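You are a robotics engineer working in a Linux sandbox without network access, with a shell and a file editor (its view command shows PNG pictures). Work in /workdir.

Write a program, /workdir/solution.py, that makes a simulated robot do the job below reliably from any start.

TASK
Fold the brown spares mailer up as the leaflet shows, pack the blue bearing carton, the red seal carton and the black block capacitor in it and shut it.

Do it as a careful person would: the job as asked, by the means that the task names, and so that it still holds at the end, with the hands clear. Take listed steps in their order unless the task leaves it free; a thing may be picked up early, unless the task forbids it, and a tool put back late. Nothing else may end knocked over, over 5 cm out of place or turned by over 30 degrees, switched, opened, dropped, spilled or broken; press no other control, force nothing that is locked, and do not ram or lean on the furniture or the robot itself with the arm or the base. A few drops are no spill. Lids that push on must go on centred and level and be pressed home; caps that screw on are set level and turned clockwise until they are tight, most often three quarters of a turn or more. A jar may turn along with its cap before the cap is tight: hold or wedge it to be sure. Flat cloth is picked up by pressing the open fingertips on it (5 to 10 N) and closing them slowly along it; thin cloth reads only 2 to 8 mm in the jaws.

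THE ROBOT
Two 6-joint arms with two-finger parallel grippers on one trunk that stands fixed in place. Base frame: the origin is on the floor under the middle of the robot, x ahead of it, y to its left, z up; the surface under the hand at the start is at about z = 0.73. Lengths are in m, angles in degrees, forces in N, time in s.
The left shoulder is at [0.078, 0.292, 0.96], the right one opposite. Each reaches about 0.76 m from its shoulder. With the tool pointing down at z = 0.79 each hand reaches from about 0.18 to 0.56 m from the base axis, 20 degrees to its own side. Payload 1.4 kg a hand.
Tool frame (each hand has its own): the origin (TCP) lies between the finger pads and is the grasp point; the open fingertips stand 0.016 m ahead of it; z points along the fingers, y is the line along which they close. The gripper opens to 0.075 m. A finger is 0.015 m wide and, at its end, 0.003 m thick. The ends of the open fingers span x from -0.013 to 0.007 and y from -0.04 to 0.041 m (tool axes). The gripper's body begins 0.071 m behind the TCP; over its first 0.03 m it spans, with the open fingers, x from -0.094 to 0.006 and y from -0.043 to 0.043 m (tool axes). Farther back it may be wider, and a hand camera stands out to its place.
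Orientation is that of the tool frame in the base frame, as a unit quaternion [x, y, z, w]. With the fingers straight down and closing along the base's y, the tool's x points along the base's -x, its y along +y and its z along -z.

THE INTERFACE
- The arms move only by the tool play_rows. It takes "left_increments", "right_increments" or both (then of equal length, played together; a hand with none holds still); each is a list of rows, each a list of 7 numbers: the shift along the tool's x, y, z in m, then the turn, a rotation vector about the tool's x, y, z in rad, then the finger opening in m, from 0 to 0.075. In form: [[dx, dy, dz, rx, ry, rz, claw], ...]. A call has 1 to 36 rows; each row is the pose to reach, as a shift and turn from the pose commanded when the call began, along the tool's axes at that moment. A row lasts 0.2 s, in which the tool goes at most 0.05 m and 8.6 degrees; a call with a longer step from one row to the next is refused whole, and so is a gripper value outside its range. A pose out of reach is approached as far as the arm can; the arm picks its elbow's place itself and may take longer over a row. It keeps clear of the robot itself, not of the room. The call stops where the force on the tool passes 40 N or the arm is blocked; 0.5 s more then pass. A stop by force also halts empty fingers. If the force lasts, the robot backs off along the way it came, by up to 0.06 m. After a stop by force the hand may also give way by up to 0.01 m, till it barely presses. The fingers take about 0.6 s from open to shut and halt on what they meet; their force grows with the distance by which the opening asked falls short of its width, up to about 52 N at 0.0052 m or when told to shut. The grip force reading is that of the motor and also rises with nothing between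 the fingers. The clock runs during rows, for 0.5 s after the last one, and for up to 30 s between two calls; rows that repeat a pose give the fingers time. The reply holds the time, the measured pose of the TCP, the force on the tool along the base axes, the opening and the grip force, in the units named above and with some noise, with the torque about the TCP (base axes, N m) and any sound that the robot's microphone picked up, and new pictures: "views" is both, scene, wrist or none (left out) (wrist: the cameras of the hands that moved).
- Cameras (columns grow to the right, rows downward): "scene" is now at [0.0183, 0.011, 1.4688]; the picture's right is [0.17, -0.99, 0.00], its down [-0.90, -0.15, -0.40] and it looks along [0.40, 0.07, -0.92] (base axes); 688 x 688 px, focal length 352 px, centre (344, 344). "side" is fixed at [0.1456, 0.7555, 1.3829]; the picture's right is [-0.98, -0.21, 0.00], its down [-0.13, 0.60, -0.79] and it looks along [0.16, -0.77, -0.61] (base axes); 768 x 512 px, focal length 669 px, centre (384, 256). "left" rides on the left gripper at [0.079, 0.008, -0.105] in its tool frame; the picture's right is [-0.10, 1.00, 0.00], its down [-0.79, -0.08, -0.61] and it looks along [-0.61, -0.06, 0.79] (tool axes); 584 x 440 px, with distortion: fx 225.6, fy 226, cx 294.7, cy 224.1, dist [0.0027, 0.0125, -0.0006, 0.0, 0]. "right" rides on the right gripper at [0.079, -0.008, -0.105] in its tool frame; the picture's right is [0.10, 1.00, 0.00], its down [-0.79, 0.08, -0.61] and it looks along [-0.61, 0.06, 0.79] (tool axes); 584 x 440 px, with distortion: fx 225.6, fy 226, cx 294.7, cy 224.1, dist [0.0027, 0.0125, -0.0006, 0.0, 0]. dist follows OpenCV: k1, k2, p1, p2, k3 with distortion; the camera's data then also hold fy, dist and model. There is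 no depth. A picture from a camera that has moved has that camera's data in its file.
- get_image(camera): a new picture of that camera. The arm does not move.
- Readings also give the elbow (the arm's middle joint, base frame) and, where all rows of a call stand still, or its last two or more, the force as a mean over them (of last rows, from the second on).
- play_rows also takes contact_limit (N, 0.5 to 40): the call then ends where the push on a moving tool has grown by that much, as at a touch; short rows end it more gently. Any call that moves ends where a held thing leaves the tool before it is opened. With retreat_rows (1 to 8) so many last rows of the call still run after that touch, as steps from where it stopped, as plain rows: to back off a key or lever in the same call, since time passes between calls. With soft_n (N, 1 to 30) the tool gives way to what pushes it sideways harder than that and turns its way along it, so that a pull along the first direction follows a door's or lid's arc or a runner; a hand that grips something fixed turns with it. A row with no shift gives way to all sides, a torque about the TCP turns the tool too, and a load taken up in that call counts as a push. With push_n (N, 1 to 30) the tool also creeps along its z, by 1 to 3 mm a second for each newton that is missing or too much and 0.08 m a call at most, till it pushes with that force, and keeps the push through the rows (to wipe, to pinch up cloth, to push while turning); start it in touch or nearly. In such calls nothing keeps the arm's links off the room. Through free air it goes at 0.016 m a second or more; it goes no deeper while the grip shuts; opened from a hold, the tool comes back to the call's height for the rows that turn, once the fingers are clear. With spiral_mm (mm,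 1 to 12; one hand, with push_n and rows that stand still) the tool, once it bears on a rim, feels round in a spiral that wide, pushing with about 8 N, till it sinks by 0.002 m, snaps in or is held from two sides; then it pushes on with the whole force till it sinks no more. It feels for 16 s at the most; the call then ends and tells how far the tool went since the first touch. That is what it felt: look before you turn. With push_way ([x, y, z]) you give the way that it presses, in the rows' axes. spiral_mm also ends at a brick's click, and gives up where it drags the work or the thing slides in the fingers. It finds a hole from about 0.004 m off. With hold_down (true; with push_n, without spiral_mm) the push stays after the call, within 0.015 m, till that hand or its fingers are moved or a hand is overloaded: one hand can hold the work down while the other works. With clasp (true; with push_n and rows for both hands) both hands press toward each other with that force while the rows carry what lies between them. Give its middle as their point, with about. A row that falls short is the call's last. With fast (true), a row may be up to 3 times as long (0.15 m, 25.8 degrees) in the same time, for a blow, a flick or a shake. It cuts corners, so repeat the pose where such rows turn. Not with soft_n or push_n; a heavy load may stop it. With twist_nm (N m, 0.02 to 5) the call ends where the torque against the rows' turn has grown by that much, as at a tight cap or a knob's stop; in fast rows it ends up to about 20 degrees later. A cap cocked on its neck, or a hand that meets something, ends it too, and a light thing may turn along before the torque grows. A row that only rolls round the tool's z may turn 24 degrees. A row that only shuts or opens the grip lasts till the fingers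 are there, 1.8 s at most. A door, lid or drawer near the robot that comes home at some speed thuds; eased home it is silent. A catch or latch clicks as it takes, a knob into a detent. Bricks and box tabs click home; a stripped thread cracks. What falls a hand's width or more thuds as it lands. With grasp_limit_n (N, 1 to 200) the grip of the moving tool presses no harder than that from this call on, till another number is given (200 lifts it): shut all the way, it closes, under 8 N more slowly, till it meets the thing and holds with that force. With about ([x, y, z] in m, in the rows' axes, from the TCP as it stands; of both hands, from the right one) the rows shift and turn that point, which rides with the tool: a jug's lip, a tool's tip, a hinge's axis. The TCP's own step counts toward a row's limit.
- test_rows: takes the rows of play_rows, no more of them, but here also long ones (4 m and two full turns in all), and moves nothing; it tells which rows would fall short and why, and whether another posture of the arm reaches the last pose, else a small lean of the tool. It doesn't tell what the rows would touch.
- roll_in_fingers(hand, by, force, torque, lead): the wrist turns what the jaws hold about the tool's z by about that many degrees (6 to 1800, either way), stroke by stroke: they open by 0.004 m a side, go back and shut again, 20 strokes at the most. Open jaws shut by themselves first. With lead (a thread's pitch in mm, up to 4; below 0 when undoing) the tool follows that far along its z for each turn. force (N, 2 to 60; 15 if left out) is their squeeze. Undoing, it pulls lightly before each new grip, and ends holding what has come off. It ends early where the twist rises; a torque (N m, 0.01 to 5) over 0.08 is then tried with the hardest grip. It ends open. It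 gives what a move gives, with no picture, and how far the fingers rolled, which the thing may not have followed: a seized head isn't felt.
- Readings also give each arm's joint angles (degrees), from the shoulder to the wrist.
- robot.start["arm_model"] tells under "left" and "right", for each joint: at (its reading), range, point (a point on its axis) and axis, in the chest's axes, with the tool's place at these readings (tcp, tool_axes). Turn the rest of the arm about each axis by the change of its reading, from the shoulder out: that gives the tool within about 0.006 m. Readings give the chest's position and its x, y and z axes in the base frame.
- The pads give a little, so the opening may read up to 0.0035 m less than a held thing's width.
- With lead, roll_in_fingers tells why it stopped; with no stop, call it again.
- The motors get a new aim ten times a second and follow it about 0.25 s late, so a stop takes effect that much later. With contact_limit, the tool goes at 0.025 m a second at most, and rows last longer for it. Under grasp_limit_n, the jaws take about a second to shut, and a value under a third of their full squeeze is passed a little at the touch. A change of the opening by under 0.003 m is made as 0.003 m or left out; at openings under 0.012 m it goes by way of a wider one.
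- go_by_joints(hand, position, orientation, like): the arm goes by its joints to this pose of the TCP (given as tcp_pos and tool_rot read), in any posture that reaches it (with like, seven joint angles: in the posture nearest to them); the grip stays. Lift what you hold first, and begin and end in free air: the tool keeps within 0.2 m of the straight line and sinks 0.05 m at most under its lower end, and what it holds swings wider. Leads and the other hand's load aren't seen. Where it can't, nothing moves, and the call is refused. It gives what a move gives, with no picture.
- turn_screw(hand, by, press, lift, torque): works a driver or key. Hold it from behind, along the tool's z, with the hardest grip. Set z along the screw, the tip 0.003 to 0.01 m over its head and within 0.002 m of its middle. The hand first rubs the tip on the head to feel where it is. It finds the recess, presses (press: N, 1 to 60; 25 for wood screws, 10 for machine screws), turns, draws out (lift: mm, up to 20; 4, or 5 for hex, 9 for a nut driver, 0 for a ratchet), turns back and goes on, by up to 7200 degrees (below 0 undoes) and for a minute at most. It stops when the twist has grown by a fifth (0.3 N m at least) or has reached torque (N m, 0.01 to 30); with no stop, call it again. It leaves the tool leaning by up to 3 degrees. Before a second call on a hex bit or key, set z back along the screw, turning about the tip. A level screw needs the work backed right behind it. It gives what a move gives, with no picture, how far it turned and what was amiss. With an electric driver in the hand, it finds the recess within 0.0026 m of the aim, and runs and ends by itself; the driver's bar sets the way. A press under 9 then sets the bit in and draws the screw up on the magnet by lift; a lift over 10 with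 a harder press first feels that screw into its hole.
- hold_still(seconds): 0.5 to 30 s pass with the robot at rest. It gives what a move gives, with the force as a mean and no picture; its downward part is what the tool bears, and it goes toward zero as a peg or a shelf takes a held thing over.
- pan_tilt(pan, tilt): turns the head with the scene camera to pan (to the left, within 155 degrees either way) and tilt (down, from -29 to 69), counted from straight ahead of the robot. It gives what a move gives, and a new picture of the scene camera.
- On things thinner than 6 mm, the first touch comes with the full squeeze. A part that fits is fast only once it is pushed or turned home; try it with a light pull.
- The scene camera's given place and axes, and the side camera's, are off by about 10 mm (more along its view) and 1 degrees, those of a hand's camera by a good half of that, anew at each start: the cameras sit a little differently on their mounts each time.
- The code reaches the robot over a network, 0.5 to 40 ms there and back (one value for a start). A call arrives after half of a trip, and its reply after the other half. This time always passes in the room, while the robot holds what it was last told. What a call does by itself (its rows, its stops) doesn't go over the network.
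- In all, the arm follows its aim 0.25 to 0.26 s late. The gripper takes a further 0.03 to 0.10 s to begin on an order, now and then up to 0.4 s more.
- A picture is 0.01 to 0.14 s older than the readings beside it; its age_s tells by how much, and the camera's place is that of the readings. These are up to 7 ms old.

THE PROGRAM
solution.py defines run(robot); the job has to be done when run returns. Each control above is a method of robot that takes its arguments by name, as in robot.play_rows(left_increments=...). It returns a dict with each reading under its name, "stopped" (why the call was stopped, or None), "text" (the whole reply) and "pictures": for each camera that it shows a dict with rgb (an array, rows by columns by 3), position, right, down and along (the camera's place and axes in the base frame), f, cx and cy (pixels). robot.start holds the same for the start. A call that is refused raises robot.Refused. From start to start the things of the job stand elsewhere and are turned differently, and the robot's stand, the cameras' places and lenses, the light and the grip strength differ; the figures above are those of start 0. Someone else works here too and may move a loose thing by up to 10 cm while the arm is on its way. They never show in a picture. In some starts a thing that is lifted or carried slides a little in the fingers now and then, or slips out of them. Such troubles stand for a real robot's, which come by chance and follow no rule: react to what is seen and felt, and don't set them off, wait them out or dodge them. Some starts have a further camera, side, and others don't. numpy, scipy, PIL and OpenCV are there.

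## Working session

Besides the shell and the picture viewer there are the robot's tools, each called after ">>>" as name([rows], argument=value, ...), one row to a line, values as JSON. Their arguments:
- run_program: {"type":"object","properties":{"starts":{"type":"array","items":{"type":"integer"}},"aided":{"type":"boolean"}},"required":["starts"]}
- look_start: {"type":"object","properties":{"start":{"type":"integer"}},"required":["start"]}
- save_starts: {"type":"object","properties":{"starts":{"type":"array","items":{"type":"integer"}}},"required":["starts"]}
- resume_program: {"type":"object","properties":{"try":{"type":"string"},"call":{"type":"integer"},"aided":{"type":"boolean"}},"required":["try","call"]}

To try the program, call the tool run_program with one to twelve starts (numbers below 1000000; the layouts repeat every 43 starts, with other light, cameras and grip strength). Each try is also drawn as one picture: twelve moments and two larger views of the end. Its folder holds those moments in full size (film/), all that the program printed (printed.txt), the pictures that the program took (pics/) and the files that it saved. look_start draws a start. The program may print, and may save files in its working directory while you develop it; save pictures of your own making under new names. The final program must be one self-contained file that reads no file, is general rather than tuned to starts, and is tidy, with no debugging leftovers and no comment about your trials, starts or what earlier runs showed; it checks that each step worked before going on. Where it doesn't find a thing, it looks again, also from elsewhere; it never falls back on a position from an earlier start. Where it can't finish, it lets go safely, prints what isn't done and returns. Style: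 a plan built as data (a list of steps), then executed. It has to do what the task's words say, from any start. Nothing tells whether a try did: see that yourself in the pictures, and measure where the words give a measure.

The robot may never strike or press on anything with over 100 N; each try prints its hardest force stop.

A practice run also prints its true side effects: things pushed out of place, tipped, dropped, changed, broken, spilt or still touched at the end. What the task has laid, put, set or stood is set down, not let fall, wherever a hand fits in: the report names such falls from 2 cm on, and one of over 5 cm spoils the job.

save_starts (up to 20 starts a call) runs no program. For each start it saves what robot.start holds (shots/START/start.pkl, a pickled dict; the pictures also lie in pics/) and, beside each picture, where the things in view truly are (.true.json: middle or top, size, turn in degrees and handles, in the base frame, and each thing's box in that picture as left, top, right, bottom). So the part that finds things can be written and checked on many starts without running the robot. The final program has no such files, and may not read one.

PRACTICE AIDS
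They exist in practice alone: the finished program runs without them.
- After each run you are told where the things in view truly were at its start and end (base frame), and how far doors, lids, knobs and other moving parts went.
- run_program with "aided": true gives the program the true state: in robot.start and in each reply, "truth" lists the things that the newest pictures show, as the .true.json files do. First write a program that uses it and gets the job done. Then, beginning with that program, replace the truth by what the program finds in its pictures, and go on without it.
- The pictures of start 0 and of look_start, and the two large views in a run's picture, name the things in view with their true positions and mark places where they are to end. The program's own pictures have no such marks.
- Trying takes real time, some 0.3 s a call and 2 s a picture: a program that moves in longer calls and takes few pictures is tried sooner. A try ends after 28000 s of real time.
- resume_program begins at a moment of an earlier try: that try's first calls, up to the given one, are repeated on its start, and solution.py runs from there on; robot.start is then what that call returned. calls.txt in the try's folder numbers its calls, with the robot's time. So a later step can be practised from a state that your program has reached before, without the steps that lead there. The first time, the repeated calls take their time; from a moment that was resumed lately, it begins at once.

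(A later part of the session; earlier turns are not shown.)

```bash
cd /workdir; ls; wc -l src/*; cat build.sh; cat src/g_fold.py
```

```text
build.sh
dev
pics
runs
shots
solution.py
src
start0
tools
  264 src/a_geom.py
   82 src/b_model.py
  199 src/c_vision.py
  194 src/d_find.py
  192 src/e_arms.py
  360 src/f_job.py
  503 src/g_fold.py
   63 src/h_plan.py
 1857 total
#!/bin/bash
# build.sh            -> final solution.py
# build.sh dev [file] -> solution.py with the dev hook and an optional settings file
cd /workdir
python - "$@" <<'P'
import sys,glob
s='\n\n'.join(open(f).read().rstrip()+'\n' for f in sorted(glob.glob('src/*.py')))
if len(sys.argv)>1:
    s+=open('dev/hook.py').read()
    for a in sys.argv[2:]: s+='\n'+(open(a).read() if a.endswith('.py') else a)+'\n'
compile(s,'solution.py','exec'); open('solution.py','w').write(s)
P
HOLD, PRY = 22, 18


class Job(Bench):
    """Folds, packs and shuts the mailer."""

    def locate(self, creases=(), doubts=()):
        """Corrects the mailer's place, and the angles of its creases, from new pictures.  `creases` tells which of them
        may be far off, and how far; `doubts` are quite other angles that some of them may have."""
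        views = self.views()
        loose = {**{name: 2.5 for name in PANELS if PANELS[name].parent}, **dict(creases)}
        frame = self.frame if self.holds else follow(views[0], self.frame, self.angles)
        fits = [locate(views, frame, {**self.angles, **doubt}, loose) for doubt in ({}, *doubts)]
        fit = max(fits, key=lambda fit: doubts and sum(cover(view, fit.frame, fit.angles) for view in views))
        self.frame, self.angles = fit.frame, fit.angles

    def dither(self, size):
        """An offset that differs from one attempt at a step to the next."""
        return (0, size, -size)[self.attempt % 3]

    def pinch(self, side, thickness, what, **options):
        opening = self.close(side, **options)
        expect(thickness - 2 < opening < thickness + 2, f"the {HAND[side]} hand missed the {what}")

    # ---- the front wall

    def astride(self, side, opening, tilt=0, height=0, press=0, y=-45):
        """The hand astride the front wall, with its inner finger on the base behind the crease."""
        R = rx(-tilt) @ leaning(side, 25 + 3 * side, 0, 90)
        return self.at(side, (side * 77, y, CARD + height), R, -press * UP, (6.5, -side * opening / 2, 16))

    def grip_edge(self, side, tilt, width):
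        """A hand presses on the base with its inner finger and closes the outer one on the front wall's edge.  Where
        the opening is not the width expected, it tries a little farther in or out.  Returns its height and place."""
        y = -45
        for _ in range(3):
            height = self.land(side, self.astride(side, OPEN, tilt, y=y), PRY)
            opening = self.close(side, GENTLE + self.attempt)
            self.note(f"gripped {height:.1f}")
            if width - 3 < opening < 73 or 2 < opening < 50:
                return height, y
            self.lift_off(side, tilt)
            y, tilt = (y + np.clip(width - opening, -4, 4), tilt) if opening > 50 else (y, tilt - 1)
        raise Failed("the fingers missed the front wall's edge")

    def pry(self, side, tilts, height, y):
        """Tips the gripped wall up over the inner finger, which keeps bearing on the base."""
        press = PRY
        for tilt in tilts:
            press = np.clip(press + 0.7 * (16 - self.arms.force(side)[2]), 10, 30)
            self.go(side, self.astride(side, self.arms.opening(side), tilt, height, press, y), spin=12, dwell=1, may_stop=True)
            expect(self.arms.squeeze(side) > 2 and self.arms.opening(side) > 25, "the front wall's edge slipped from the fingers")
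        self.note(tilts[-1])

    def lift_off(self, side, tilt):
        if self.arms.opening(side) > 25:
            self.go(side, OPEN, grasp_limit_n=HARD, may_stop=True)
        self.go(side, raised(self.arms.tool(side), 5), speed=60, may_stop=True)
        self.go(side, OPEN, self.astride(side, OPEN, tilt, 8), grasp_limit_n=HARD)

    def hover(self):
        """Brings both hands over the front wall, with the blank in its place."""
        for _ in range(3):
            self.both(lambda side: [(self.astride(side, OPEN, 0, 70), OPEN)], dwell=2, grasp_limit_n=HARD)
            self.locate({"front": 4}, [{"front": angle} for angle in (0, 15, 30, 50) if self.attempt])
            distance, angle = apart(self.frame, self.goal())
            if distance < 25 and angle < 9:
                return
            self.square_blank()
        raise Failed("the blank does not stay in its place")

    def raise_front(self):
        """The hands take turns at gripping the wall's edge and tipping it up over their inner finger, till the right
        one can shut on the wall, which stands it up."""
        self.hover()
        turns = ((RIGHT, -2.6 - 0.6 * self.attempt, 9, 67.5), (LEFT, 2, 28, 64), (RIGHT, 2, 28, 40), (LEFT, 2, 32, 40), (RIGHT, 2, 2, 40))
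        for number, (side, start, end, width) in enumerate(turns[2 * (self.angles["front"] > 9):]):
            height, y = self.grip_edge(side, start, width)
            if number:
                self.lift_off(-side, 2)
            if side == RIGHT and self.arms.opening(side) < 58:
                break
            self.pry(side, np.interp((0.15, 0.45, 0.75, 1), (0, 1), (start, end)), height, y)
        self.go(LEFT, self.astride(LEFT, OPEN, 2, 90), ready(LEFT))
        for opening, y in ((30, -46), (15, -47), (3, -48)):
            opening = min(opening, self.arms.opening(RIGHT))
            self.go(RIGHT, (self.astride(RIGHT, opening, 1, height + 1, 7, y), opening), speed=40, grasp_limit_n=HARD, may_stop=True)
        self.pinch(RIGHT, CARD, "front wall")
        self.angles["front"], self.holds[RIGHT] = 90, "front"

    def wall_grip(self, side, angle=89, press=0, radius=32):
        x, lean = {LEFT: (49, 36), RIGHT: (57, 27)}[side]
        point = (side * (x + (radius - 32) / 2), -HALF_DEPTH - radius * cosd(angle), CARD / 2 + radius * sind(angle))
        return self.at(side, point, rx(90 - angle) @ leaning(side, lean, 0, 90), -press * UP)

    def take_front(self, side):
        """A hand takes the front wall over from the other one and holds the blank down by it."""
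        if side not in self.holds:
            self.go(side, (self.wall_grip(side, radius=110), 40), self.wall_grip(side))
            self.pinch(side, CARD, "front wall")
            self.holds[side] = "front"
        if -side in self.holds:
            self.leave_front(-side)
        self.go(side, self.wall_grip(side, press=12), may_stop=True)
        self.locate({"front": 4})

    def leave_front(self, side):
        self.holds.pop(side, None)
        self.go(side, self.arms.tool(side))
        self.go(side, 40)
        self.go(side, self.wall_grip(side, radius=130), ready(side))

    def slide(self, side, frame, press=0):
        """Moves the blank along the bench by its front wall."""
        self.go(side, self.wall_grip(side, 88))
        self.frame = frame
        self.go(side, self.wall_grip(side, 88), self.wall_grip(side, 88, press), speed=100)

    # ---- the back wall

    def swung(self, angle, gain=1, top=152):
        """The left hand with the base swung over its back crease by an angle."""
        wall = 90 - 18 * max(0, angle - 90) / (top - 90)
        point = (-49, HALF_DEPTH * (1 - 2 * cosd(angle)) + 32 * cosd(wall), CARD / 2 + 2 * HALF_DEPTH * sind(angle) + 32 * sind(wall))
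        around = 1 + 0.044 * min(angle, 0.38 * angle + 9)
        inward = np.interp(angle, (0, 50, 95, 110, 150), (0, 3, 3, 11, 10))
        return self.at(LEFT, point, rx(wall - 90) @ leaning(LEFT, 36, 0, 90), gain * rx(-angle) @ (0, inward, around))

    def crease_back(self):
        """Breaks the back crease by swinging the base over it, at first with the lid pinned down."""
        self.slide(LEFT, SWING)

        def pin(x, y, z):
            return self.at(RIGHT, (x, y, z), leaning(RIGHT, 25, 0, 90))

        self.go(RIGHT, (pin(55, 143, 100), OPEN), pin(55, 143, 14))
        self.go(RIGHT, pin(55, 143, 3), speed=25)
        self.press(RIGHT, HOLD)
        lead = 0
        for angles in ((10, 20, 30), (40, 50, 60), (70, 80, 90), (97, 104)):
            self.go(LEFT, *(shift(x=lead) @ self.swung(angle) for angle in angles), speed=80)
            lead = np.clip(lead + (self.swung(angles[-1], 0) - self.arms.tool(LEFT))[0, 3], 0, 25)
            self.note(f"{angles[-1]} {lead:.0f}")
        self.go(RIGHT, pin(55, 143, 8), pin(75, 170, 40), pin(190, 175, 120), ready(RIGHT))
        self.go(LEFT, *(shift(x=lead * share) @ self.swung(angle) for angle, share in ((112, 1), (124, 0.8), (135, 0.5), (143, 0.2), (152, 0))),
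                speed=60, dwell=2)
        self.note("top")
        self.go(LEFT, *(self.swung(angle, 0) for angle in range(132, 19, -20)), self.wall_grip(LEFT, 88), speed=100)
        self.slide(LEFT, WORK, 14)
        self.angles["back"] = 62
        self.press(LEFT, HOLD)
        self.locate({"back": 12, "lid": 6})
        expect(self.angles["back"] > 45, "the back wall does not stay up")

    # ---- the ears

    def fold_back_ear(self, side):
        """Strokes the ear far over, so that it rests square to its wall."""
        self.press(-side, HOLD)
        name, point, wall = ("back ear", side), (side * 124, 90), self.angles["back"]

        def hand(angle):
            return leaning(side, *(np.interp(angle, (0, 50, 80, 140), row) for row in ((55, 55, 55, 38), (22, 35, 45, 68), (-15, -30, -30, -35))))

        def stroke(angle, gap=6, gain=1):
            angles = {name: angle, "back": np.interp(angle, (0, 20, 50, 90, 140, 175), (wall, wall + 11, wall + 14, wall + 5, 46, 33))}
            return self.at(side, spot(name, angles, (*point, -gap)), hand(angle), gain * effort(name, angles, point))

        entry = np.maximum(spot(name, {"back": wall}, (side * 124, 95, -18)), (-np.inf, -np.inf, 12))
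        self.go(side, *((self.at(side, entry + way, hand(0)), 0) for way in ((side * 70, 0, 50), 0)))
        self.go(side, *(stroke(angle) for angle in (10, 30, 50, 70, 95, 115, 135, 155, 175)), speed=80)
        self.note("over")
        self.go(side, stroke(140, 14, 0), stroke(100, 18, 0), stroke(75, 18, 0), self.at(side, (side * 190, -20, 90), leaning(side, 45, 45)))
        self.angles.update({name: 86, "back": wall - 7})
        self.locate({name: 12, "back": 8})
        expect(self.angles[name] > 75, "the ear does not stay in")

    def fold_front_ear(self, side):
        name, point, R = ("front ear", side), (side * 124, -92), leaning(side, 32, 0, 60)

        def stroke(angle, gap=6, gain=1):
            angles = {name: angle, "front": 89}
            return self.at(side, spot(name, angles, (*point, -gap)), R, gain * effort(name, angles, point))

        self.go(side, (raised(stroke(0, 30), 70), 0), stroke(0, 22))
        self.go(side, *(stroke(angle) for angle in np.linspace(10, 166, 9)), speed=80)
        self.note("over")
        self.go(side, stroke(126, 18, 0), stroke(96, 18, 0), raised(stroke(96, 18, 0), 80))
        self.angles[name] = 86
        self.locate({name: 12, "back": 5})
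        expect(self.angles[name] > 75, "the ear does not stay in")

    def ear_grip(self, side, wall, ear, back=0, press=0):
        P = panel_pose(("back ear", side), {"back": wall, ("back ear", side): ear})
        z, x = P[:3, :3] @ (-side * sind(37), -cosd(37), 0), P[:3, :3] @ (side * cosd(37), -sind(37), 0)
        return self.at(side, apply(P, (side * 113, 86, 0)) - back * z, axes(z, x), -press * UP)

    def ears_grip(self, side, x, y, z, tilt=38, force=None):
        return self.at(side, (side * x, y, z), rx(tilt) @ leaning(side), force)

    def erect_back(self, side):
        """Bends the back wall upright by its ear, so that it springs back less."""
        wall = self.angles["back"]
        self.go(side, self.ears_grip(side, 100, -30, 150), (self.ear_grip(side, wall, 84, 70), 50), self.ear_grip(side, wall, 84))
        self.pinch(side, CARD, "back ear")
        self.go(side, *(self.ear_grip(side, wall + (94 - wall) * share, 90, press=5 * share) for share in (0, 0.33, 0.66, 1)), speed=50, dwell=1)
        self.note("erect")
        self.go(side, 13, may_stop=True)
        self.angles["back"] = 68

    def join_ears(self, side):
        """Pinches both ears of a side together, which holds both walls upright.  A light grip first drags the back
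        ear down, sliding on the front one."""
        def arc(angle, press=0, back=0):
            _, y, z = spot("back", {"back": angle}, (0, 62.3, 40.5))
            R = rx(np.interp(angle, (68, 92), (49, 39))) @ leaning(side)
            return self.at(side, (side * 90, y + self.dither(-2.5), z) - back * R[:, 2], R, press * rx(angle + 76) @ UP)

        ear = ("back ear", side)
        if self.attempt:
            self.locate({"back": 8, ear: 10}, [{"back": angle} for angle in (50, 60)])
        if self.angles[ear] < 77:
            self.fold_back_ear(side)
        if self.angles["back"] < 63:
            self.erect_back(side)
        self.go(side, self.ears_grip(side, 91, -10, 90))
        self.go(side, 44)
        self.go(side, arc(68, back=10), speed=100)
        self.settle(side, arc(68), 44)
        self.note("astride")
        self.pinch(side, CARD, "ears")
        self.close(side, 11)
        self.go(side, *(arc(angle, 9) for angle in (76, 84, 93)), speed=15, dwell=2, may_stop=True)
        self.note("dragged")
        self.go(side, raised(self.arms.tool(side), 3), speed=15, dwell=2, may_stop=True)
        self.pinch(side, CARD, "ears")
        self.angles.update({"back": 88, ear: 90, ("front ear", side): 90})
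        self.note("hard")
        self.locate({"back": 8}, [{"back": angle} for angle in (55, 70)])
        upright = self.angles["back"] > 84
        self.angles["back"] = self.angles["back"] if upright else 68
        expect(upright, "the back wall did not come upright")
        self.holds[side] = "ears"
        self.leave_front(-side)

    # ---- the side walls

    def flap(self, side, x, z, lean, opening=0, tilt=0):
        """The hand with its inner finger against the side flap."""
        R = rx(tilt) @ leaning(side, lean)
        return self.at(side, (side * x, -4, z), R, offset=(0, side * (opening / 2 + 1.5) * (opening > 0), 16)), opening

    def jaws(self, side, z, opening, press=0):
        """The hand astride a side wall."""
        return self.at(side, (side * 90, -4, z), rx(25) @ leaning(side), -press * UP), opening

    def clear_wing(self, side):
        """Bends the lid's wing back a little, out of the way of the side flap."""
        name = ("wing", side)
        for depth in (35, 48):
            tip = spot(name, self.angles, (side * 128, 172, 0))
            if tip[1] > HALF_DEPTH + 3:
                return
            R = leaning(side, 50, 45)
            before = [self.at(side, tip + way, R) for way in ((side * 70, -50, 20), (0, -22, 0))]
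            self.go(side, (before[0], 0), before[1])
            self.go(side, self.at(side, (side * 120, HALF_DEPTH + depth, tip[2]), R, (0, 2, 0)), dwell=2, speed=80)
            self.note("pushed")
            self.go(side, *before[::-1])
            self.angles[name] = -8
            self.locate({name: 10, "lid": 4})

    def lift_flap(self, side):
        """Tips the blank to get a finger under the side flap, and lifts the flap against the ears."""
        held = self.arms.tool(-side)
        tipped = raised(self.frame @ about(ry(-side * 12), (-side * HALF_WIDTH, 0, 0)) @ inv(self.frame) @ held, 12)
        self.arms.move({-side: [held, tipped], side: [self.flap(side, 280, 120, 52), self.flap(side, 260, 14, 52)]})
        self.go(side, self.flap(side, 197, 14, 52))
        self.note("under")
        self.arms.move({-side: [loaded(-side, held, -8 * UP)], side: [self.flap(side, 192, 24, 52)]}, speed=60)
        self.go(side, *(self.flap(side, *row) for row in ((178, 55, 52), (155, 82, 48, 20, 7), (122, 97, 35, 50, 17), (92, 95, 22, OPEN, 25))), speed=80)
        self.note("raised")

    def roll_side(self, side):
        """Stands a side flap up, rolls it over the ears and presses its tab home."""
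        clicks = self.arms.clicks
        self.clear_wing(side)
        self.lift_flap(side)
        self.go(side, self.flap(side, 68, 74, 10, OPEN, 25), *(self.jaws(side, *row) for row in ((52, 60), (41, 54), (25, 52), (11, 48))), speed=80)
        self.note("over")
        if self.close(side) > 4 * CARD:
            self.go(side, OPEN, dwell=2)
            self.pinch(side, 3 * CARD, "side wall")
        self.angles.update({("outer", side): 90, ("top", side): 82, ("inner", side): 98, ("back ear", side): 90, ("front ear", side): 90})
        for opening in (10.2, 9.7, 10.7, 10.0, 9.4, 10.4):
            if self.arms.clicks == clicks:
                self.seat_tab(side, opening)
        expect(self.arms.clicks > clicks, "the tab did not click")
        self.holds[side] = "wall"
        self.let_wall(-side)
        self.locate({("top", side): 8, ("inner", side): 8})
        self.bring(side, 12)

    def seat_tab(self, side, opening):
        """The fingers hold the inner wall over its slot and stroke it down, first loosely and then with a light grip."""
        for waypoint in (self.arms.tool(side), 15, self.jaws(side, 23, 15)):
            self.go(side, waypoint, speed=30, may_stop=True)
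        self.go(side, opening, dwell=3, may_stop=True)
        self.go(side, self.jaws(side, 15, opening), speed=12, may_stop=True)
        self.note("loose")
        self.close(side, 8)
        self.go(side, self.jaws(side, 13, 0, 14), speed=15, dwell=1, may_stop=True)
        self.note("light")
        self.close(side)

    def bring(self, side, press):
        """The hand that holds the box takes it back to its place."""
        T = WORK @ inv(self.frame) @ self.arms.tool(side)
        self.frame = WORK
        self.go(side, raised(self.arms.tool(side), 3), raised(T, 3), speed=60, dwell=1)
        self.go(side, loaded(side, T, -press * UP), speed=40, dwell=1)
        self.locate()

    def let_wall(self, side):
        self.holds.pop(side, None)
        T = self.arms.tool(side)
        self.go(side, T)
        self.go(side, self.arms.opening(side) + 16)
        self.go(side, raised(T @ shift(z=-50), 70), ready(side))

    # ---- packing

    def square_box(self):
        """Takes the open box back to its place by its front wall, if it has strayed."""
        def grip(z):
            return self.at(side, (side * 32, -HALF_DEPTH, z), leaning(side, 15, 0, 90))

        for _ in range(3):
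            self.locate({"lid": 5})
            distance, angle = apart(self.frame, WORK)
            if distance < 15 and angle < 5:
                return
            side = LEFT if self.frame[1, 3] > 0 else RIGHT
            self.go(side, (grip(130), 36), grip(44))
            self.pinch(side, CARD, "front wall")
            self.frame = WORK
            self.go(side, grip(45), speed=80, dwell=1)
            self.settle(side, grip(44), 0)
            self.go(side, 30)
            self.go(side, grip(130), ready(side))
        raise Failed("the box does not stay in its place")

    def put_in(self, part):
        """Sets a part down on the box's floor, which the hand feels while it still holds the part."""
        side = part.side
        if not self.handy(part, self.places[part]):
            self.move_aside(part)
        grip = self.take(part)
        R, height = ry(part.lean) @ rx(PACK_TILT) @ leaning(side), CARD + grip[2, 3] + 16 * grip[2, 2] + part.size[0] / 2 * sind(abs(part.lean))
        entry, slot = part.slots

        def way(*points):
            return [self.at(side, point, R) for point in points]

        self.carry(part, raised(self.places[part] @ grip, 70), *way((side * 170, -70, 110), (entry, -60, 110), (entry, -12, 80), (entry, -2, 45)))
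        self.carry(part, *way((entry, 0, height + 5), (slot, 0, height + 5)), speed=50)
        self.go(side, *way((slot, 0, height - 1)), speed=20, contact_limit=4, may_stop=True)
        self.go(side, part.size[0] + 5)
        self.go(side, *way((slot, -2, 45), (slot, -12, 80), (slot, -60, 110), (side * 170, -70, 110)), ready(side))

    def lies_inside(self, part):
        """Whether a hand's camera, looking straight down, sees a part in the box."""
        side = part.side
        before = self.at(side, (side * 110, -90, 150), leaning(side, 0, 0, 70))
        self.go(side, (before, OPEN), self.at(side, (-side * 15, -62, 115), leaning(side, -4, 0, 90)), dwell=2)
        view, = self.views([side])
        self.go(side, before, ready(side))
        view.blockers += [(solid, T) for solid, T, _ in walls(self.frame, self.angles)]
        score, place = part.find_near(view, self.frame, 70, 2)
        return score > 0.15 and (np.abs((inv(self.frame) @ place)[:2, 3]) < (72, 38)).all()

    def pack(self, part):
        self.square_box()
        if not (self.attempt and self.lies_inside(part)):
            self.put_in(part)
        del self.places[part]

    # ---- the lid

    def vee(self, side, out, ahead, opening, up, lean=75, lid=0, force=(0, 0, 0)):
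        """The hand reaching in from the side astride the lid, its front finger `out` beyond the wing's crease,
        `ahead` before the lid and `up` from the lid's crease."""
        point = spot("lid", {"back": 90, "lid": lid}, (side * (LID_HALF + out), LID_HINGE + up, ahead))
        return self.at(side, point, rx(max(lid, 3)) @ leaning(side, lean, 0, 90), force, (0, side * opening / 2, 16)), opening

    def stroke(self, side, marks, away):
        """Pushes a flap along marks (pose, opening, force) and goes away.  The hand makes up for its lag, and the
        other one, which holds the lid, braces itself against the push."""
        held, aim, lag = self.arms.tool(-side), self.arms.aim(-side), np.zeros(3)
        for T, opening, force in marks + marks[-1:]:
            force = self.frame[:3, :3] @ force * (1 + 0.2 * self.attempt)
            for _ in range(3):
                self.arms.move({side: [(shift(*lag) @ loaded(side, T, force), opening)],
                                -side: [loaded(-side, aim, -force, apply(inv(held) @ T, TIP))]}, speed=80, may_stop=True)
                miss = apply(self.arms.tool(-side) @ inv(held) @ T, TIP) - apply(self.arms.tool(side), TIP)
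                lag = np.clip(lag + 0.7 * miss, -30, 30)
                self.note(np.round(self.frame[:3, :3].T @ lag))
                if miss @ unit(force) < 4:
                    break
        self.arms.move({side: away, -side: [aim]}, speed=70)

    def clamp_lid(self, side):
        """Takes the lid low down by one edge, and sets the box square by it."""
        self.square_box()
        lid = self.angles["lid"] + self.angles["back"] - 90
        self.go(side, self.vee(side, 90, 20, 40, 56, 62, lid), self.vee(side, -20, 20, 40, 26, 72, lid))
        self.pinch(side, CARD, "lid")
        self.holds[side], self.frame = "lid", WORK
        self.go(side, self.vee(side, -20, 1.5, 0, 26, 72), self.vee(side, -20, 1.5, 0, 26, 72, force=-4 * UP), speed=60)
        self.angles["lid"] = 0
        self.locate()

    def unclamp_lid(self, side):
        self.holds.pop(side, None)
        self.go(side, 30)
        self.go(side, self.vee(side, 75, 15, 30, 55, 70))

    def fold_tuck(self, side):
        def finger(angle, radius, opening, out=-34, lean=76):
            gap = 1.5 + 7 * sind(angle) + 7 * max(0, cosd(angle))
            return self.vee(side, out, radius * sind(angle) - gap * cosd(angle), opening,
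                            LID_END - LID_HINGE + radius * cosd(angle) + gap * sind(angle), lean)

        self.go(side, self.vee(side, 80, -24, 55, 143, 62), self.vee(side, -34, -24, 55, 143, 76))
        rows = ((12, 44, 55), (28, 44, 55), (46, 43, 55), (68, 42, 55), (90, 41, 55), (112, 40, 50), (132, 39, 42), (150, 38, 28))
        self.stroke(side, [(*finger(*row), effort("tuck", {"back": 90, "tuck": row[0]}, (0, LID_END + row[1]))) for row in rows],
                    [finger(*row) for row in ((125, 40, 48), (100, 44, 60), (75, 48, 60), (65, 48, 60), (65, 48, 60, 70, 62))])
        self.angles["tuck"] = 80
        self.locate({"tuck": 12}, [{"tuck": angle} for angle in (0, 25, 50)])
        expect(self.angles["tuck"] > 60, "the tuck flap does not stay in")

    def fold_wing(self, side):
        """Strokes a wing over and pinches it flat on the lid."""
        name = ("wing", side)

        def mark(angle, radius, opening, up):
            ahead = radius * sind(angle) - 1.5 * cosd(angle) * (2 + cosd(angle))
            return (*self.vee(side, radius * cosd(angle) + 2 * sind(angle), ahead, opening, up),
                    effort(name, {"back": 90, name: angle}, (side * (LID_HALF + radius), 170)))

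        self.go(side, self.vee(side, 75, -24, 50, 56, 64), self.vee(side, 42, -20, 50, 56))
        rows = ((15, 42, 52, 56), (40, 42, 52, 56), (65, 41, 52, 55), (90, 40, 50, 53), (112, 38, 43, 50), (132, 35, 34, 47), (150, 32, 22, 45))
        self.stroke(side, [mark(*row) for row in rows], [self.vee(side, -29, 5, 8, 45), self.vee(side, -28, 4, 0, 45, force=-3 * UP)])
        opening = self.close(side)
        self.note("pinched")
        expect(1.5 * CARD < opening < 4 * CARD, "the wing did not fold over")
        self.angles[name], self.holds[side] = 170, "wing"

    def crease_lid(self):
        """Bends the lid forward by its wings and lets it go."""
        self.both(lambda side: [self.vee(side, -28, 4, 0, 45, 76, lid, -4 * UP) for lid in (10, 20, 30, 40)], speed=60)
        self.note("forward")
        self.holds.clear()
        self.both(lambda side: [self.vee(side, *row, 20) for row in ((-28, 4, 0, 45, 76), (-26, 20, 26, 45, 76), (-10, 30, 40, 48, 76),
                                                                     (12, 30, 45, 52, 76), (60, 26, 45, 60, 66))], speed=60)
        self.both(lambda side: [ready(side)])
        self.angles.update({"lid": 18, ("wing", LEFT): 100, ("wing", RIGHT): 100})
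        self.locate({"lid": 8, "tuck": 8, ("wing", LEFT): 10, ("wing", RIGHT): 10})
        expect(min(self.angles["wing", side] for side in SIDES) > 86, "the wings do not stay in")

    def ridge(self, side, lid, tuck, tilt, above=0, press=0):
        """The hand astride the crease between lid and tuck flap, which it holds at an angle."""
        half = (180 - tuck) / 2
        opening = 80 * sind(half)
        depth = (opening / 2 - CARD / 2 / cosd(half)) * cosd(half) / sind(half)
        point = spot("lid", {"back": 90, "lid": lid}, (side * 15, LID_END, 0)) - (depth - above) * rx(lid - half) @ UP
        return self.at(side, point, rx(tilt) @ leaning(side, 10, 0, 90), -press * UP), opening

    def on_lid(self, side, lid, up, tilt, opening, press):
        """The hand with its back finger on the lid."""
        point = spot("lid", {"back": 90, "lid": lid}, (side * 15, LID_HINGE + up, -CARD / 2))
        return self.at(side, point, rx(tilt) @ leaning(side, 10, 0, 90), -press * UP, (0, -side * (opening / 2 + 1.5), 16)), opening

    def shut(self, side):
        """Leads the lid down with the tuck flap bent in behind the front wall, and presses it home."""
        lid, tuck = self.angles["lid"] + self.angles["back"] - 90, self.angles["tuck"]
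        self.go(side, (self.at(side, (side * 130, 0, 215), leaning(side, 10, 0, 90)), 60),
                raised(self.ridge(side, lid, tuck, 0, 18)[0], 25), self.ridge(side, lid, tuck, -2, 18))
        self.go(side, *(self.ridge(side, *row, press=press) for *row, press in
                        ((35, tuck + 4, -3, 2), (45, 102, 5, 2), (50, 118, 13, 2), (58, 120, 22, 3), (66, 120, 28, 3))), speed=50)
        self.note("entering")
        self.go(side, *(self.on_lid(side, *row) for row in ((70, 66, 12, 52, 3), (75, 66, 2, 70, 4), (82, 68, 0, OPEN, 4), (90, 72, 0, OPEN, 6))), speed=45)
        self.note("down")
        self.go(side, self.on_lid(side, 90, 72, 0, OPEN, 16), speed=20, dwell=3)
        rest = self.on_lid(side, 90, 72, 0, OPEN, 0)[0]
        gap = (self.arms.tool(side) - rest)[2, 3]
        self.go(side, rest, raised(rest, 60), ready(side))
        self.angles.update({"lid": 90, "tuck": 85, ("wing", LEFT): 100, ("wing", RIGHT): 100})
        self.locate({"lid": 4}, [{"lid": lid, "tuck": tuck} for lid in (30, 45, 60) for tuck in (80, 40, 0)])
        expect(gap < 3 and self.angles["lid"] > 72, "the lid does not stay shut")

    def note(self, tag):
        pass
```

```bash
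cd /workdir; cat src/f_job.py; cat src/h_plan.py
```

```text
# ---------------------------------------------------------------- the job

WORK, SWING = on_bench(385, 0, -90), on_bench(310, 0, -90)
MIDDLE = np.array([0, 55.0, 0])
DOWN = axes(-UP, np.array([-1.0, 0, 0]))
OPEN, SLACK, HARD, GENTLE = 75, 24, 200, 9
PACK_TILT, GRIP_TILTS = 30, (30, 15, 0, 38, 45, -15, -30, 52, -40)
OPEN_BOX = {"front": 90, "back": 90, **{(name, side): 90 for name in ("front ear", "back ear", "outer", "top", "inner") for side in SIDES}}
LOOKOUTS = (((270, 330, 970), 0.55), ((250, 130, 985), 0.5), ((420, 250, 985), 0.38))
TOUCHES = [(side * x, y) for side in SIDES for x, y in ((193, 0), (125, 0), (55, 0), (60, -83), (60, 83), (55, 170), (45, 240))]
CALIBRATION_POSES = (((150, -40, 150), 0, (0, 0, 0)), ((170, 0, 130), 0, (0, 0, 90)), ((100, -50, 100), 0, (30, 0, 90)),
                     ((130, 40, 110), 0, (52, 25, 0)), ((200, 0, 80), 0, (52, 0, 0)), ((130, 14, 100), 38, (0, 0, 0)),
                     ((70, 50, 130), 0, (70, 0, 90)), ((110, -70, 100), 0, (32, 0, 60)))


def ready(side):
    return placed((270, -270 * side, 930), DOWN)


def aside(side):
    return placed((270, -330 * side, 970), DOWN)


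def raised(T, height):
    return shift(z=height) @ T


def walls(frame, angles):
    return [(PANELS[name].solid, frame @ T, 22) for name, T in unfold(angles).items()
            if apply(T, PANELS[name].solid.corners)[:, 2].max() > 10]


def apart(A, B):
    """The distance and the angle between two poses."""
    return norm((A - B)[:3, 3]), norm(turn_of(inv(A) @ B))


class Bench:
    """What is where on the bench, and how to get the blank and the parts into place."""

    def __init__(self, robot):
        self.arms = Arms(robot)
        self.frame, self.angles = WORK, dict.fromkeys(PANELS, 0.0)
        self.places, self.holds = {}, {}
        self.attempt = 0
        self.plan = whole_bench(5)
        self.top = self.clear = np.zeros(self.plan.shape, bool)

    def at(self, side, point, R, force=None, offset=TIP):
        """A tool pose given in the mailer's frame, pushing with a force."""
        T = self.frame @ placed(point, R, offset)
        return T if force is None else loaded(side, T, self.frame[:3, :3] @ force, offset)

    def go(self, side, *waypoints, **options):
        return self.arms.move({side: waypoints}, **options)

    def settle(self, side, T, opening):
        """Goes to a pose in free air and makes up for what the joints' friction leaves."""
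        self.go(side, (T, opening), dwell=1)
        for _ in range(2):
            miss = (T - self.arms.tool(side))[:3, 3]
            if 1.5 < norm(miss) < 12:
                self.go(side, shift(*miss) @ self.arms.aim(side), dwell=1)

    def both(self, path, **options):
        return self.arms.move({side: path(side) for side in SIDES}, **options)

    def close(self, side, limit=HARD):
        """Shuts the fingers till they rest, and returns their opening."""
        for _ in range(5):
            self.go(side, 0, grasp_limit_n=limit, may_stop=True)
            if self.arms.squeeze(side) > 0.5 * min(limit, 30) or self.arms.opening(side) < 1:
                break
        return self.arms.opening(side)

    def press(self, side, force):
        """Bears down with a force, going by what is felt."""
        for _ in range(3):
            missing = force - self.arms.force(side)[2]
            if abs(missing) > 2.5:
                self.go(side, loaded(side, self.arms.aim(side), -missing * UP), dwell=1, may_stop=True)

    def land(self, side, T, force):
        """Lowers the open hand till it feels the card near T, and bears down there.  Returns the height over T."""
        self.settle(side, raised(T, 4.5), OPEN)
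        for _ in range(7):
            self.go(side, raised(self.arms.aim(side), -1.5), speed=20)
            if self.arms.force(side)[2] > 4:
                break
        height = (self.arms.tool(side) - T)[2, 3]
        self.go(side, loaded(side, raised(T, height), -force * UP), speed=40, dwell=1, may_stop=True)
        return height

    def views(self, cameras=(SCENE, *SIDES)):
        return [self.arms.view(camera) for camera in cameras]

    def free(self, side, T, opening, things=()):
        """Whether an arm can take a pose without touching the robot's beam or the things."""
        if spare(side, T) < 5:
            return False
        points = np.vstack([apply(P, solid.points) for solid, P in arm_solids(side, T, opening)])
        return BEAM.gap(np.eye(4), points) > 15 and all(solid.gap(P, points) > gap for solid, P, gap in things)

    def withdraw(self, side):
        """A hand lets go and backs away."""
        T = self.arms.tool(side)
        self.holds.pop(side, None)
        self.go(side, (T, self.arms.opening(side)), may_stop=True)
        if self.arms.squeeze(side) > 3 or self.arms.opening(side) < 15:
            self.go(side, min(self.arms.opening(side) + 38, OPEN), grasp_limit_n=HARD, may_stop=True)
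        if T[2, 3] < BENCH + 170:
            self.go(side, raised(T @ shift(z=-80), 30), speed=100, may_stop=True)
        self.go(side, ready(side), may_stop=True)

    def recover(self):
        for side in SIDES:
            if side not in self.holds:
                self.withdraw(side)

    def let_go(self):
        for side in SIDES:
            self.withdraw(side)

    # ---- looking round

    def find_blank(self):
        self.both(lambda side: [(aside(side), OPEN)], grasp_limit_n=HARD)
        for pan, tilt in ((0, 58), (-20, 55), (20, 55), (0, 45)):
            self.arms.call("pan_tilt", pan=pan, tilt=tilt)
            self.arms.hues.clear()
            frame = find_blank(self.arms.view(SCENE))
            if frame is not None:
                self.frame = frame
                return
        raise Failed("the blank is not to be seen")

    def calibrate(self):
        """Looks at the blank from many postures, to learn where hands and cameras really are."""
        calibration = self.arms.calibration
        views = self.views()
        for (x, y, z), tilt, lean in CALIBRATION_POSES:
            self.both(lambda side: [WORK @ placed((side * x, y, z), rx(tilt) @ leaning(side, *lean))], dwell=2)
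            views += self.views(SIDES)
        self.both(lambda side: [aside(side)], dwell=2)
        views += self.views([SCENE])
        before, after = find_blank(views[0]), find_blank(views[-1])
        expect(before is not None and after is not None, "the blank is not to be seen")
        expect(max(apart(before, after)) < 3, "the blank was moved")
        calibration.frames.append(after)
        earlier = list(calibration.sightings)
        for search in (40, 0):
            calibration.sightings = list(earlier)
            for view in views:
                view.pose = calibration.camera(view.camera, view.given, view.reading)
                seen_from, fit = sight_blank(view, calibration.frames[-1], search * (view.camera != SCENE))
                if fit.share > 0.45 and fit.support > 25:
                    calibration.add(view, seen_from, fit.covariance)
            misses = calibration.solve()[len(earlier):]
        self.frame = calibration.frames[-1]
        for camera in CAMERAS:
            self.arms.hues[camera] = measure_hues([view for view in views if view.camera == camera], self.frame)
        expect((misses < 2.5).sum() >= 14, "the pictures of the blank do not agree")

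    def find_parts(self, parts):
        """Finds parts anywhere on the bench, from other postures if need be.  Returns the views."""
        found, taken = dict.fromkeys(parts, (0, None)), []
        for (x, y, z), enough in LOOKOUTS:
            self.both(lambda side: [placed((x, -y * side, z), DOWN)], dwell=2)
            views = self.views()
            taken += views
            found.update({part: max(best, part.search(views), key=lambda pair: pair[0]) for part, best in found.items() if best[0] < enough})
            missing = [part for part, (score, _) in found.items() if score < enough]
            if not missing:
                self.places.update({part: place for part, (_, place) in found.items()})
                return taken
        raise Failed(f"the {missing[0].name} is not to be seen")

    def survey(self):
        """Finds the parts and maps the bench top."""
        plan, views = self.plan, self.find_parts(PARTS)
        bare = np.any([(view.benchness(colours) > 0.75) & shown for view in views
                       for colours, shown in [view.plan(plan.grid)]], axis=0)
        bare = cv2.medianBlur(bare.astype(np.uint8), 3)
        _, labels, stats, _ = cv2.connectedComponentsWithStats(cv2.morphologyEx(bare, cv2.MORPH_OPEN, np.ones((3, 3))))
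        points = plan.grid[(labels > 0) & (stats[labels, cv2.CC_STAT_AREA] * plan.step ** 2 > 2e4)][:, :2]
        expect(len(points), "the bench is not to be seen")
        ours = plan.mask(footprint(self.frame) + [part.footprint(T) for part, T in self.places.items()], 15)
        self.top = plan.mask([points[ConvexHull(points).vertices]])
        self.clear = self.top & (ours | (bare > 0))

    def span(self):
        """From where to where the bench is clear straight ahead of the robot."""
        ahead, xs = np.abs(self.plan.y[0]) < 140, self.plan.x[:, 0]
        edge = xs[(self.top[:, ahead].mean(1) > 0.5).argmax()]
        return edge, xs[((self.clear[:, ahead].mean(1) < 0.65) & (xs > edge + 300) | (xs == xs[-1])).argmax()]

    # ---- the parts

    def obstacles(self, but=None):
        """The bodies that stand on the bench, each with its pose and the gap to keep from it."""
        return [(part.solid, T, 7) for part, T in self.places.items() if part is not but] + walls(self.frame, self.angles)

    def grips(self, part, place, any_way=False):
        """The ways in which the part's hand can take it, as a pose in the part's frame and a width, the easiest
        first.  To be packed, it must be taken squarely across its first size with the hand at the packing tilt."""
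        side, things = part.side, self.obstacles(part) + ([] if any_way else walls(WORK, OPEN_BOX))
        for askew, tilt in product((0, 12, -12), GRIP_TILTS) if any_way else [(0, PACK_TILT)]:
            grips = [(placed((0, 0, 2.5 + 6.5 * abs(sind(tilt))), rz(yaw + askew) @ rx(tilt) @ leaning(side)), part.size[yaw // 90 % 2])
                     for yaw in range(0, 360, 90 if any_way else part.period)]
            for grip, width in sorted(grips, key=lambda pair: apart(ready(side), place @ pair[0])[1]):
                above = raised(place @ grip, 70)
                way = [place @ grip, above] + [between(above, ready(side), share) for share in (0.3, 0.6)]
                if all(self.free(side, T, width + SLACK, things) for T in way):
                    yield grip, width

    def handy(self, part, place):
        return next(self.grips(part, place), None) is not None

    def take(self, part, any_way=False):
        """Picks a part up, looking for it from just above.  Returns the grip."""
        side = part.side
        for _ in range(4):
            place = self.places[part]
            grip, width = next(self.grips(part, place, any_way), (None, 0))
            expect(width, f"the {part.name} lies where the hand cannot take it")
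            self.go(side, (raised(place @ grip, 70), width + SLACK), dwell=2)
            seen = part.sight(*self.views([side]), place)
            if seen is None:
                self.go(side, ready(side))
                self.find_parts([part])
                continue
            turned = wrap(yaw_of(seen) - yaw_of(place), part.period)
            self.places[part] = on_bench(*seen[:2, 3], yaw_of(place) + turned)
            if apart(place, seen)[0] < 15 and abs(turned) < 12:
                break
        else:
            raise Failed(f"the {part.name} is not where it was seen")
        T = self.places[part] @ grip
        self.settle(side, raised(T, 32), width + SLACK)
        down = self.go(side, raised(self.arms.aim(side), -32), speed=25, contact_limit=6, may_stop=True)
        if not (down or self.arms.tool(side)[2, 3] < T[2, 3] + 4) or not -4 < self.close(side, GENTLE) - width < 4 + 3 * any_way:
            self.go(side, width + SLACK)
            self.go(side, raised(T, 70))
            raise Failed(f"the hand missed the {part.name}")
        return grip

    def carry(self, part, *waypoints, **options):
        opening = self.arms.opening(part.side)
        done = self.go(part.side, *waypoints, may_stop=True, laden=True, **options)
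        expect(done and self.arms.opening(part.side) > opening - 7, f"the {part.name} slipped out")

    def room(self, part):
        """Where on the bench a part is out of the way of all that happens to the blank."""
        plan, frames = self.plan, self.drag_path() + [on_bench(x, 0, -90) for x in (310, 350, 385)]
        swept = [shape for frame in frames for shape in footprint(frame)] + [np.array(oblong(345, 445, -320, 320))]
        return ~plan.mask(swept, 50) & (-part.side * plan.y > 205) & (np.hypot(plan.x - 60, plan.y + 300 * part.side) < 560)

    def ways_aside(self, part, grip):
        """Places where a part is in nobody's way and handy for packing, the best first, each with the way there."""
        side, plan, start = part.side, self.plan, self.places[part]
        others = plan.mask([other.footprint(T) for other, T in self.places.items() if other is not part])
        crowding = np.maximum(60 - plan.distance(~self.clear), 0) * 2 + np.maximum(80 - plan.distance(others), 0) * 2
        cost = (np.hypot(plan.x - start[0, 3], plan.y - start[1, 3]) * 0.1 + crowding + 2 * plan.distance(self.room(part))
                + np.maximum(np.abs(np.hypot(plan.x - 60, plan.y + 300 * side) - 410) - 110, 0))

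        def takeable(place):
            """The other parts that can be taken while this one lies at a place: squarely, if their turn has been."""
            self.places[part] = place
            parts = {other for other, T in self.places.items() if other is not part
                     and next(self.grips(other, T, any_way=PARTS.index(other) > PARTS.index(part)), None)}
            self.places[part] = start
            return parts

        before = takeable(shift(x=-1000))
        for i, turned in product(np.argsort(cost, axis=None)[:900:6], (0, 45, -45, 90, -90)):
            x, y = plan.x.flat[i], plan.y.flat[i]
            place = on_bench(x, y, atan2d(y + 300 * side, x - 60) - atan2d(*-grip[1::-1, 0]) + turned)
            way = [raised(between(start, place, share) @ grip, 35) for share in np.linspace(0, 1, 5)]
            if (self.free(side, place @ grip, OPEN, self.obstacles(part)) and self.handy(part, place)
                    and all(self.free(side, T, OPEN) for T in way[:0:-1]) and takeable(place) >= before):
                yield place, way

    def move_aside(self, part):
        """Puts a part where it is in nobody's way and handy for packing, unless it lies so already."""
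        side = part.side
        if self.plan.read(self.plan.distance(self.room(part)), self.places[part][:3, 3]) < 12 and self.handy(part, self.places[part]):
            return
        grip = self.take(part, any_way=True)
        place, way = next(self.ways_aside(part, grip), (self.places[part], []))
        self.carry(part, *way, raised(place @ grip, 10), speed=120)
        self.places[part] = place
        self.go(side, place @ grip, speed=25, contact_limit=4, may_stop=True)
        self.go(side, self.arms.opening(side) + SLACK)
        self.go(side, raised(place @ grip, 70), ready(side))
        expect(way, f"there is no room for the {part.name}")

    # ---- squaring the blank

    def goal(self):
        return on_bench(np.clip(self.span()[0] + 75, 365, 410), 0, -90)

    def drag_path(self):
        """Poses of the blank on its way to where it is folded, short of what stands behind it."""
        start, goal = (T @ shift(*MIDDLE) for T in (self.frame, self.goal()))
        distance, angle = apart(start, goal)
        path = [between(start, goal, share) @ shift(*-MIDDLE) for share in np.linspace(0, 1, 2 + int(max(distance / 25, angle / 9)))]
        limit = max(self.span()[1] - 15, *(np.vstack(footprint(T))[:, 0].max() for T in (path[0], path[-1])))
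        return [shift(x=min(0, limit - np.vstack(footprint(T))[:, 0].max())) @ T for T in path]

    def drag_ways(self, side, path):
        """For each place where a hand may press on the blank, its poses for as far as it can follow the path."""
        things = self.obstacles()
        for point in TOUCHES:
            way = (placed(p, WORK[:3, :3] @ rx(np.interp(p[0], (350, 620), (0, 35))) @ leaning(side, 20))
                   for p in (apply(T, (*point, CARD)) for T in path))
            yield list(takewhile(lambda T: self.free(side, T, 0, things), way))

    def best_drag(self, path):
        """The ways of both hands that get the blank farthest along its path."""
        def abreast(poses):
            return poses[0][1, 3] - poses[1][1, 3] > 130

        pairs = (list(takewhile(abreast, zip(*ways))) for ways in product(*(self.drag_ways(side, path) for side in SIDES)))
        best = max(pairs, key=lambda pair: len(pair) and len(pair) - abs(apart(*pair[0])[0] - 270) / 150)
        expect(len(best) > 1, "the hands cannot drag the blank")
        return dict(zip(SIDES, zip(*best)))

    def drag(self, ways):
        """Both hands press on the blank and take it along, correcting their lag and their push at each waypoint."""
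        def onward(side, a, b):
            A, B = ways[side][a], ways[side][b]
            catch_up = shift(*np.clip(0.7 * (A - self.arms.tool(side))[:2, 3], -12, 12))
            return [loaded(side, catch_up @ B @ inv(A) @ self.arms.aim(side), 0.8 * (self.arms.force(side)[2] - 8) * UP)]

        self.both(lambda side: [(raised(ways[side][0], 60), 0), raised(ways[side][0], 10)])
        self.both(lambda side: [ways[side][0]], speed=30)
        stops = [0, 0, *range(len(ways[LEFT])), -1, -1]
        for a, b in zip(stops, stops[1:]):
            if not self.both(lambda side: onward(side, a, b), speed=80, may_stop=True):
                break
        self.both(lambda side: [self.arms.tool(side), raised(self.arms.tool(side), 60)], speed=80)

    def find_flat(self):
        """Finds the flat blank anew."""
        views = self.views()
        frame = find_blank(views[0])
        expect(frame is not None, "the blank is not to be seen")
        fit = EdgeFit(views, lambda v: (frame @ nudge((v[0], v[1], 0, 0, 0, v[2])), self.angles), (10, 10, 3), (8, 5, 4, 4))
        self.frame = fit.frame

    def square_blank(self):
        """Drags the blank with the fingertips to the middle of the bench, its lid away from the robot."""
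        for slack in (1, 1, 1, 1, 1.25, 1.5, 1.75, 2):
            self.both(lambda side: [aside(side)], dwell=1)
            self.find_flat()
            distance, angle = apart(self.frame, self.goal())
            if distance < 12 * slack and angle < 4 * slack:
                return
            self.drag(self.best_drag(self.drag_path()))
        raise Failed("the blank does not stay where it is dragged")
# ---------------------------------------------------------------- the plan

TRIES = 4
PLAN = [
    ("find the blank", Job.find_blank),
    ("learn the hands' and cameras' errors", Job.calibrate),
    ("find the parts", Job.survey),
    *((f"move the {part.name} aside", Job.move_aside, part) for part in PARTS),
    ("square the blank", Job.square_blank),
    ("raise the front wall", Job.raise_front),
    ("hold the front wall", Job.take_front, LEFT),
    ("raise the back wall", Job.crease_back),
    ("fold the right back ear", Job.fold_back_ear, RIGHT),
    ("fold the right front ear", Job.fold_front_ear, RIGHT),
    ("change hands", Job.take_front, RIGHT),
    ("fold the left back ear", Job.fold_back_ear, LEFT),
    ("fold the left front ear", Job.fold_front_ear, LEFT),
    ("join the left ears", Job.join_ears, LEFT),
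    ("roll the right side wall", Job.roll_side, RIGHT),
    ("roll the left side wall", Job.roll_side, LEFT),
    ("let the box go", Job.let_wall, LEFT),
    *((f"pack the {part.name}", Job.pack, part) for part in PARTS),
    ("hold the lid", Job.clamp_lid, LEFT),
    ("fold the tuck flap", Job.fold_tuck, RIGHT),
    ("fold the right wing", Job.fold_wing, RIGHT),
    ("let the lid go", Job.unclamp_lid, LEFT),
    ("fold the left wing", Job.fold_wing, LEFT),
    ("crease the lid", Job.crease_lid),
    ("shut the lid", Job.shut, LEFT),
]
BACK_TO = {"crease the lid": "hold the lid"}


def succeeds(job, name, action, *arguments):
    try:
        action(job, *arguments)
    except (Failed, ValueError) as failure:
        print(f"{name}: {failure}")
        return False
    return True


def execute(job, number=0):
    """Goes through the plan, trying again where a step fails.  Returns the names of the steps not done."""
    names, failures = [step[0] for step in PLAN], Counter()
    while number < len(PLAN):
        name = names[number]
        job.attempt = failures[name]
        if succeeds(job, *PLAN[number]):
            number += 1
            continue
        failures[name] += 1
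        if failures[name] == TRIES:
            succeeds(job, "let go", Job.let_go)
            break
        succeeds(job, "back off", Job.recover)
        number = names.index(BACK_TO.get(name, name))
    return names[number:]


def run(robot):
    undone = execute(Job(robot))
    print("Not done: " + "; ".join(undone) if undone else "The mailer is folded, packed and shut.")
```

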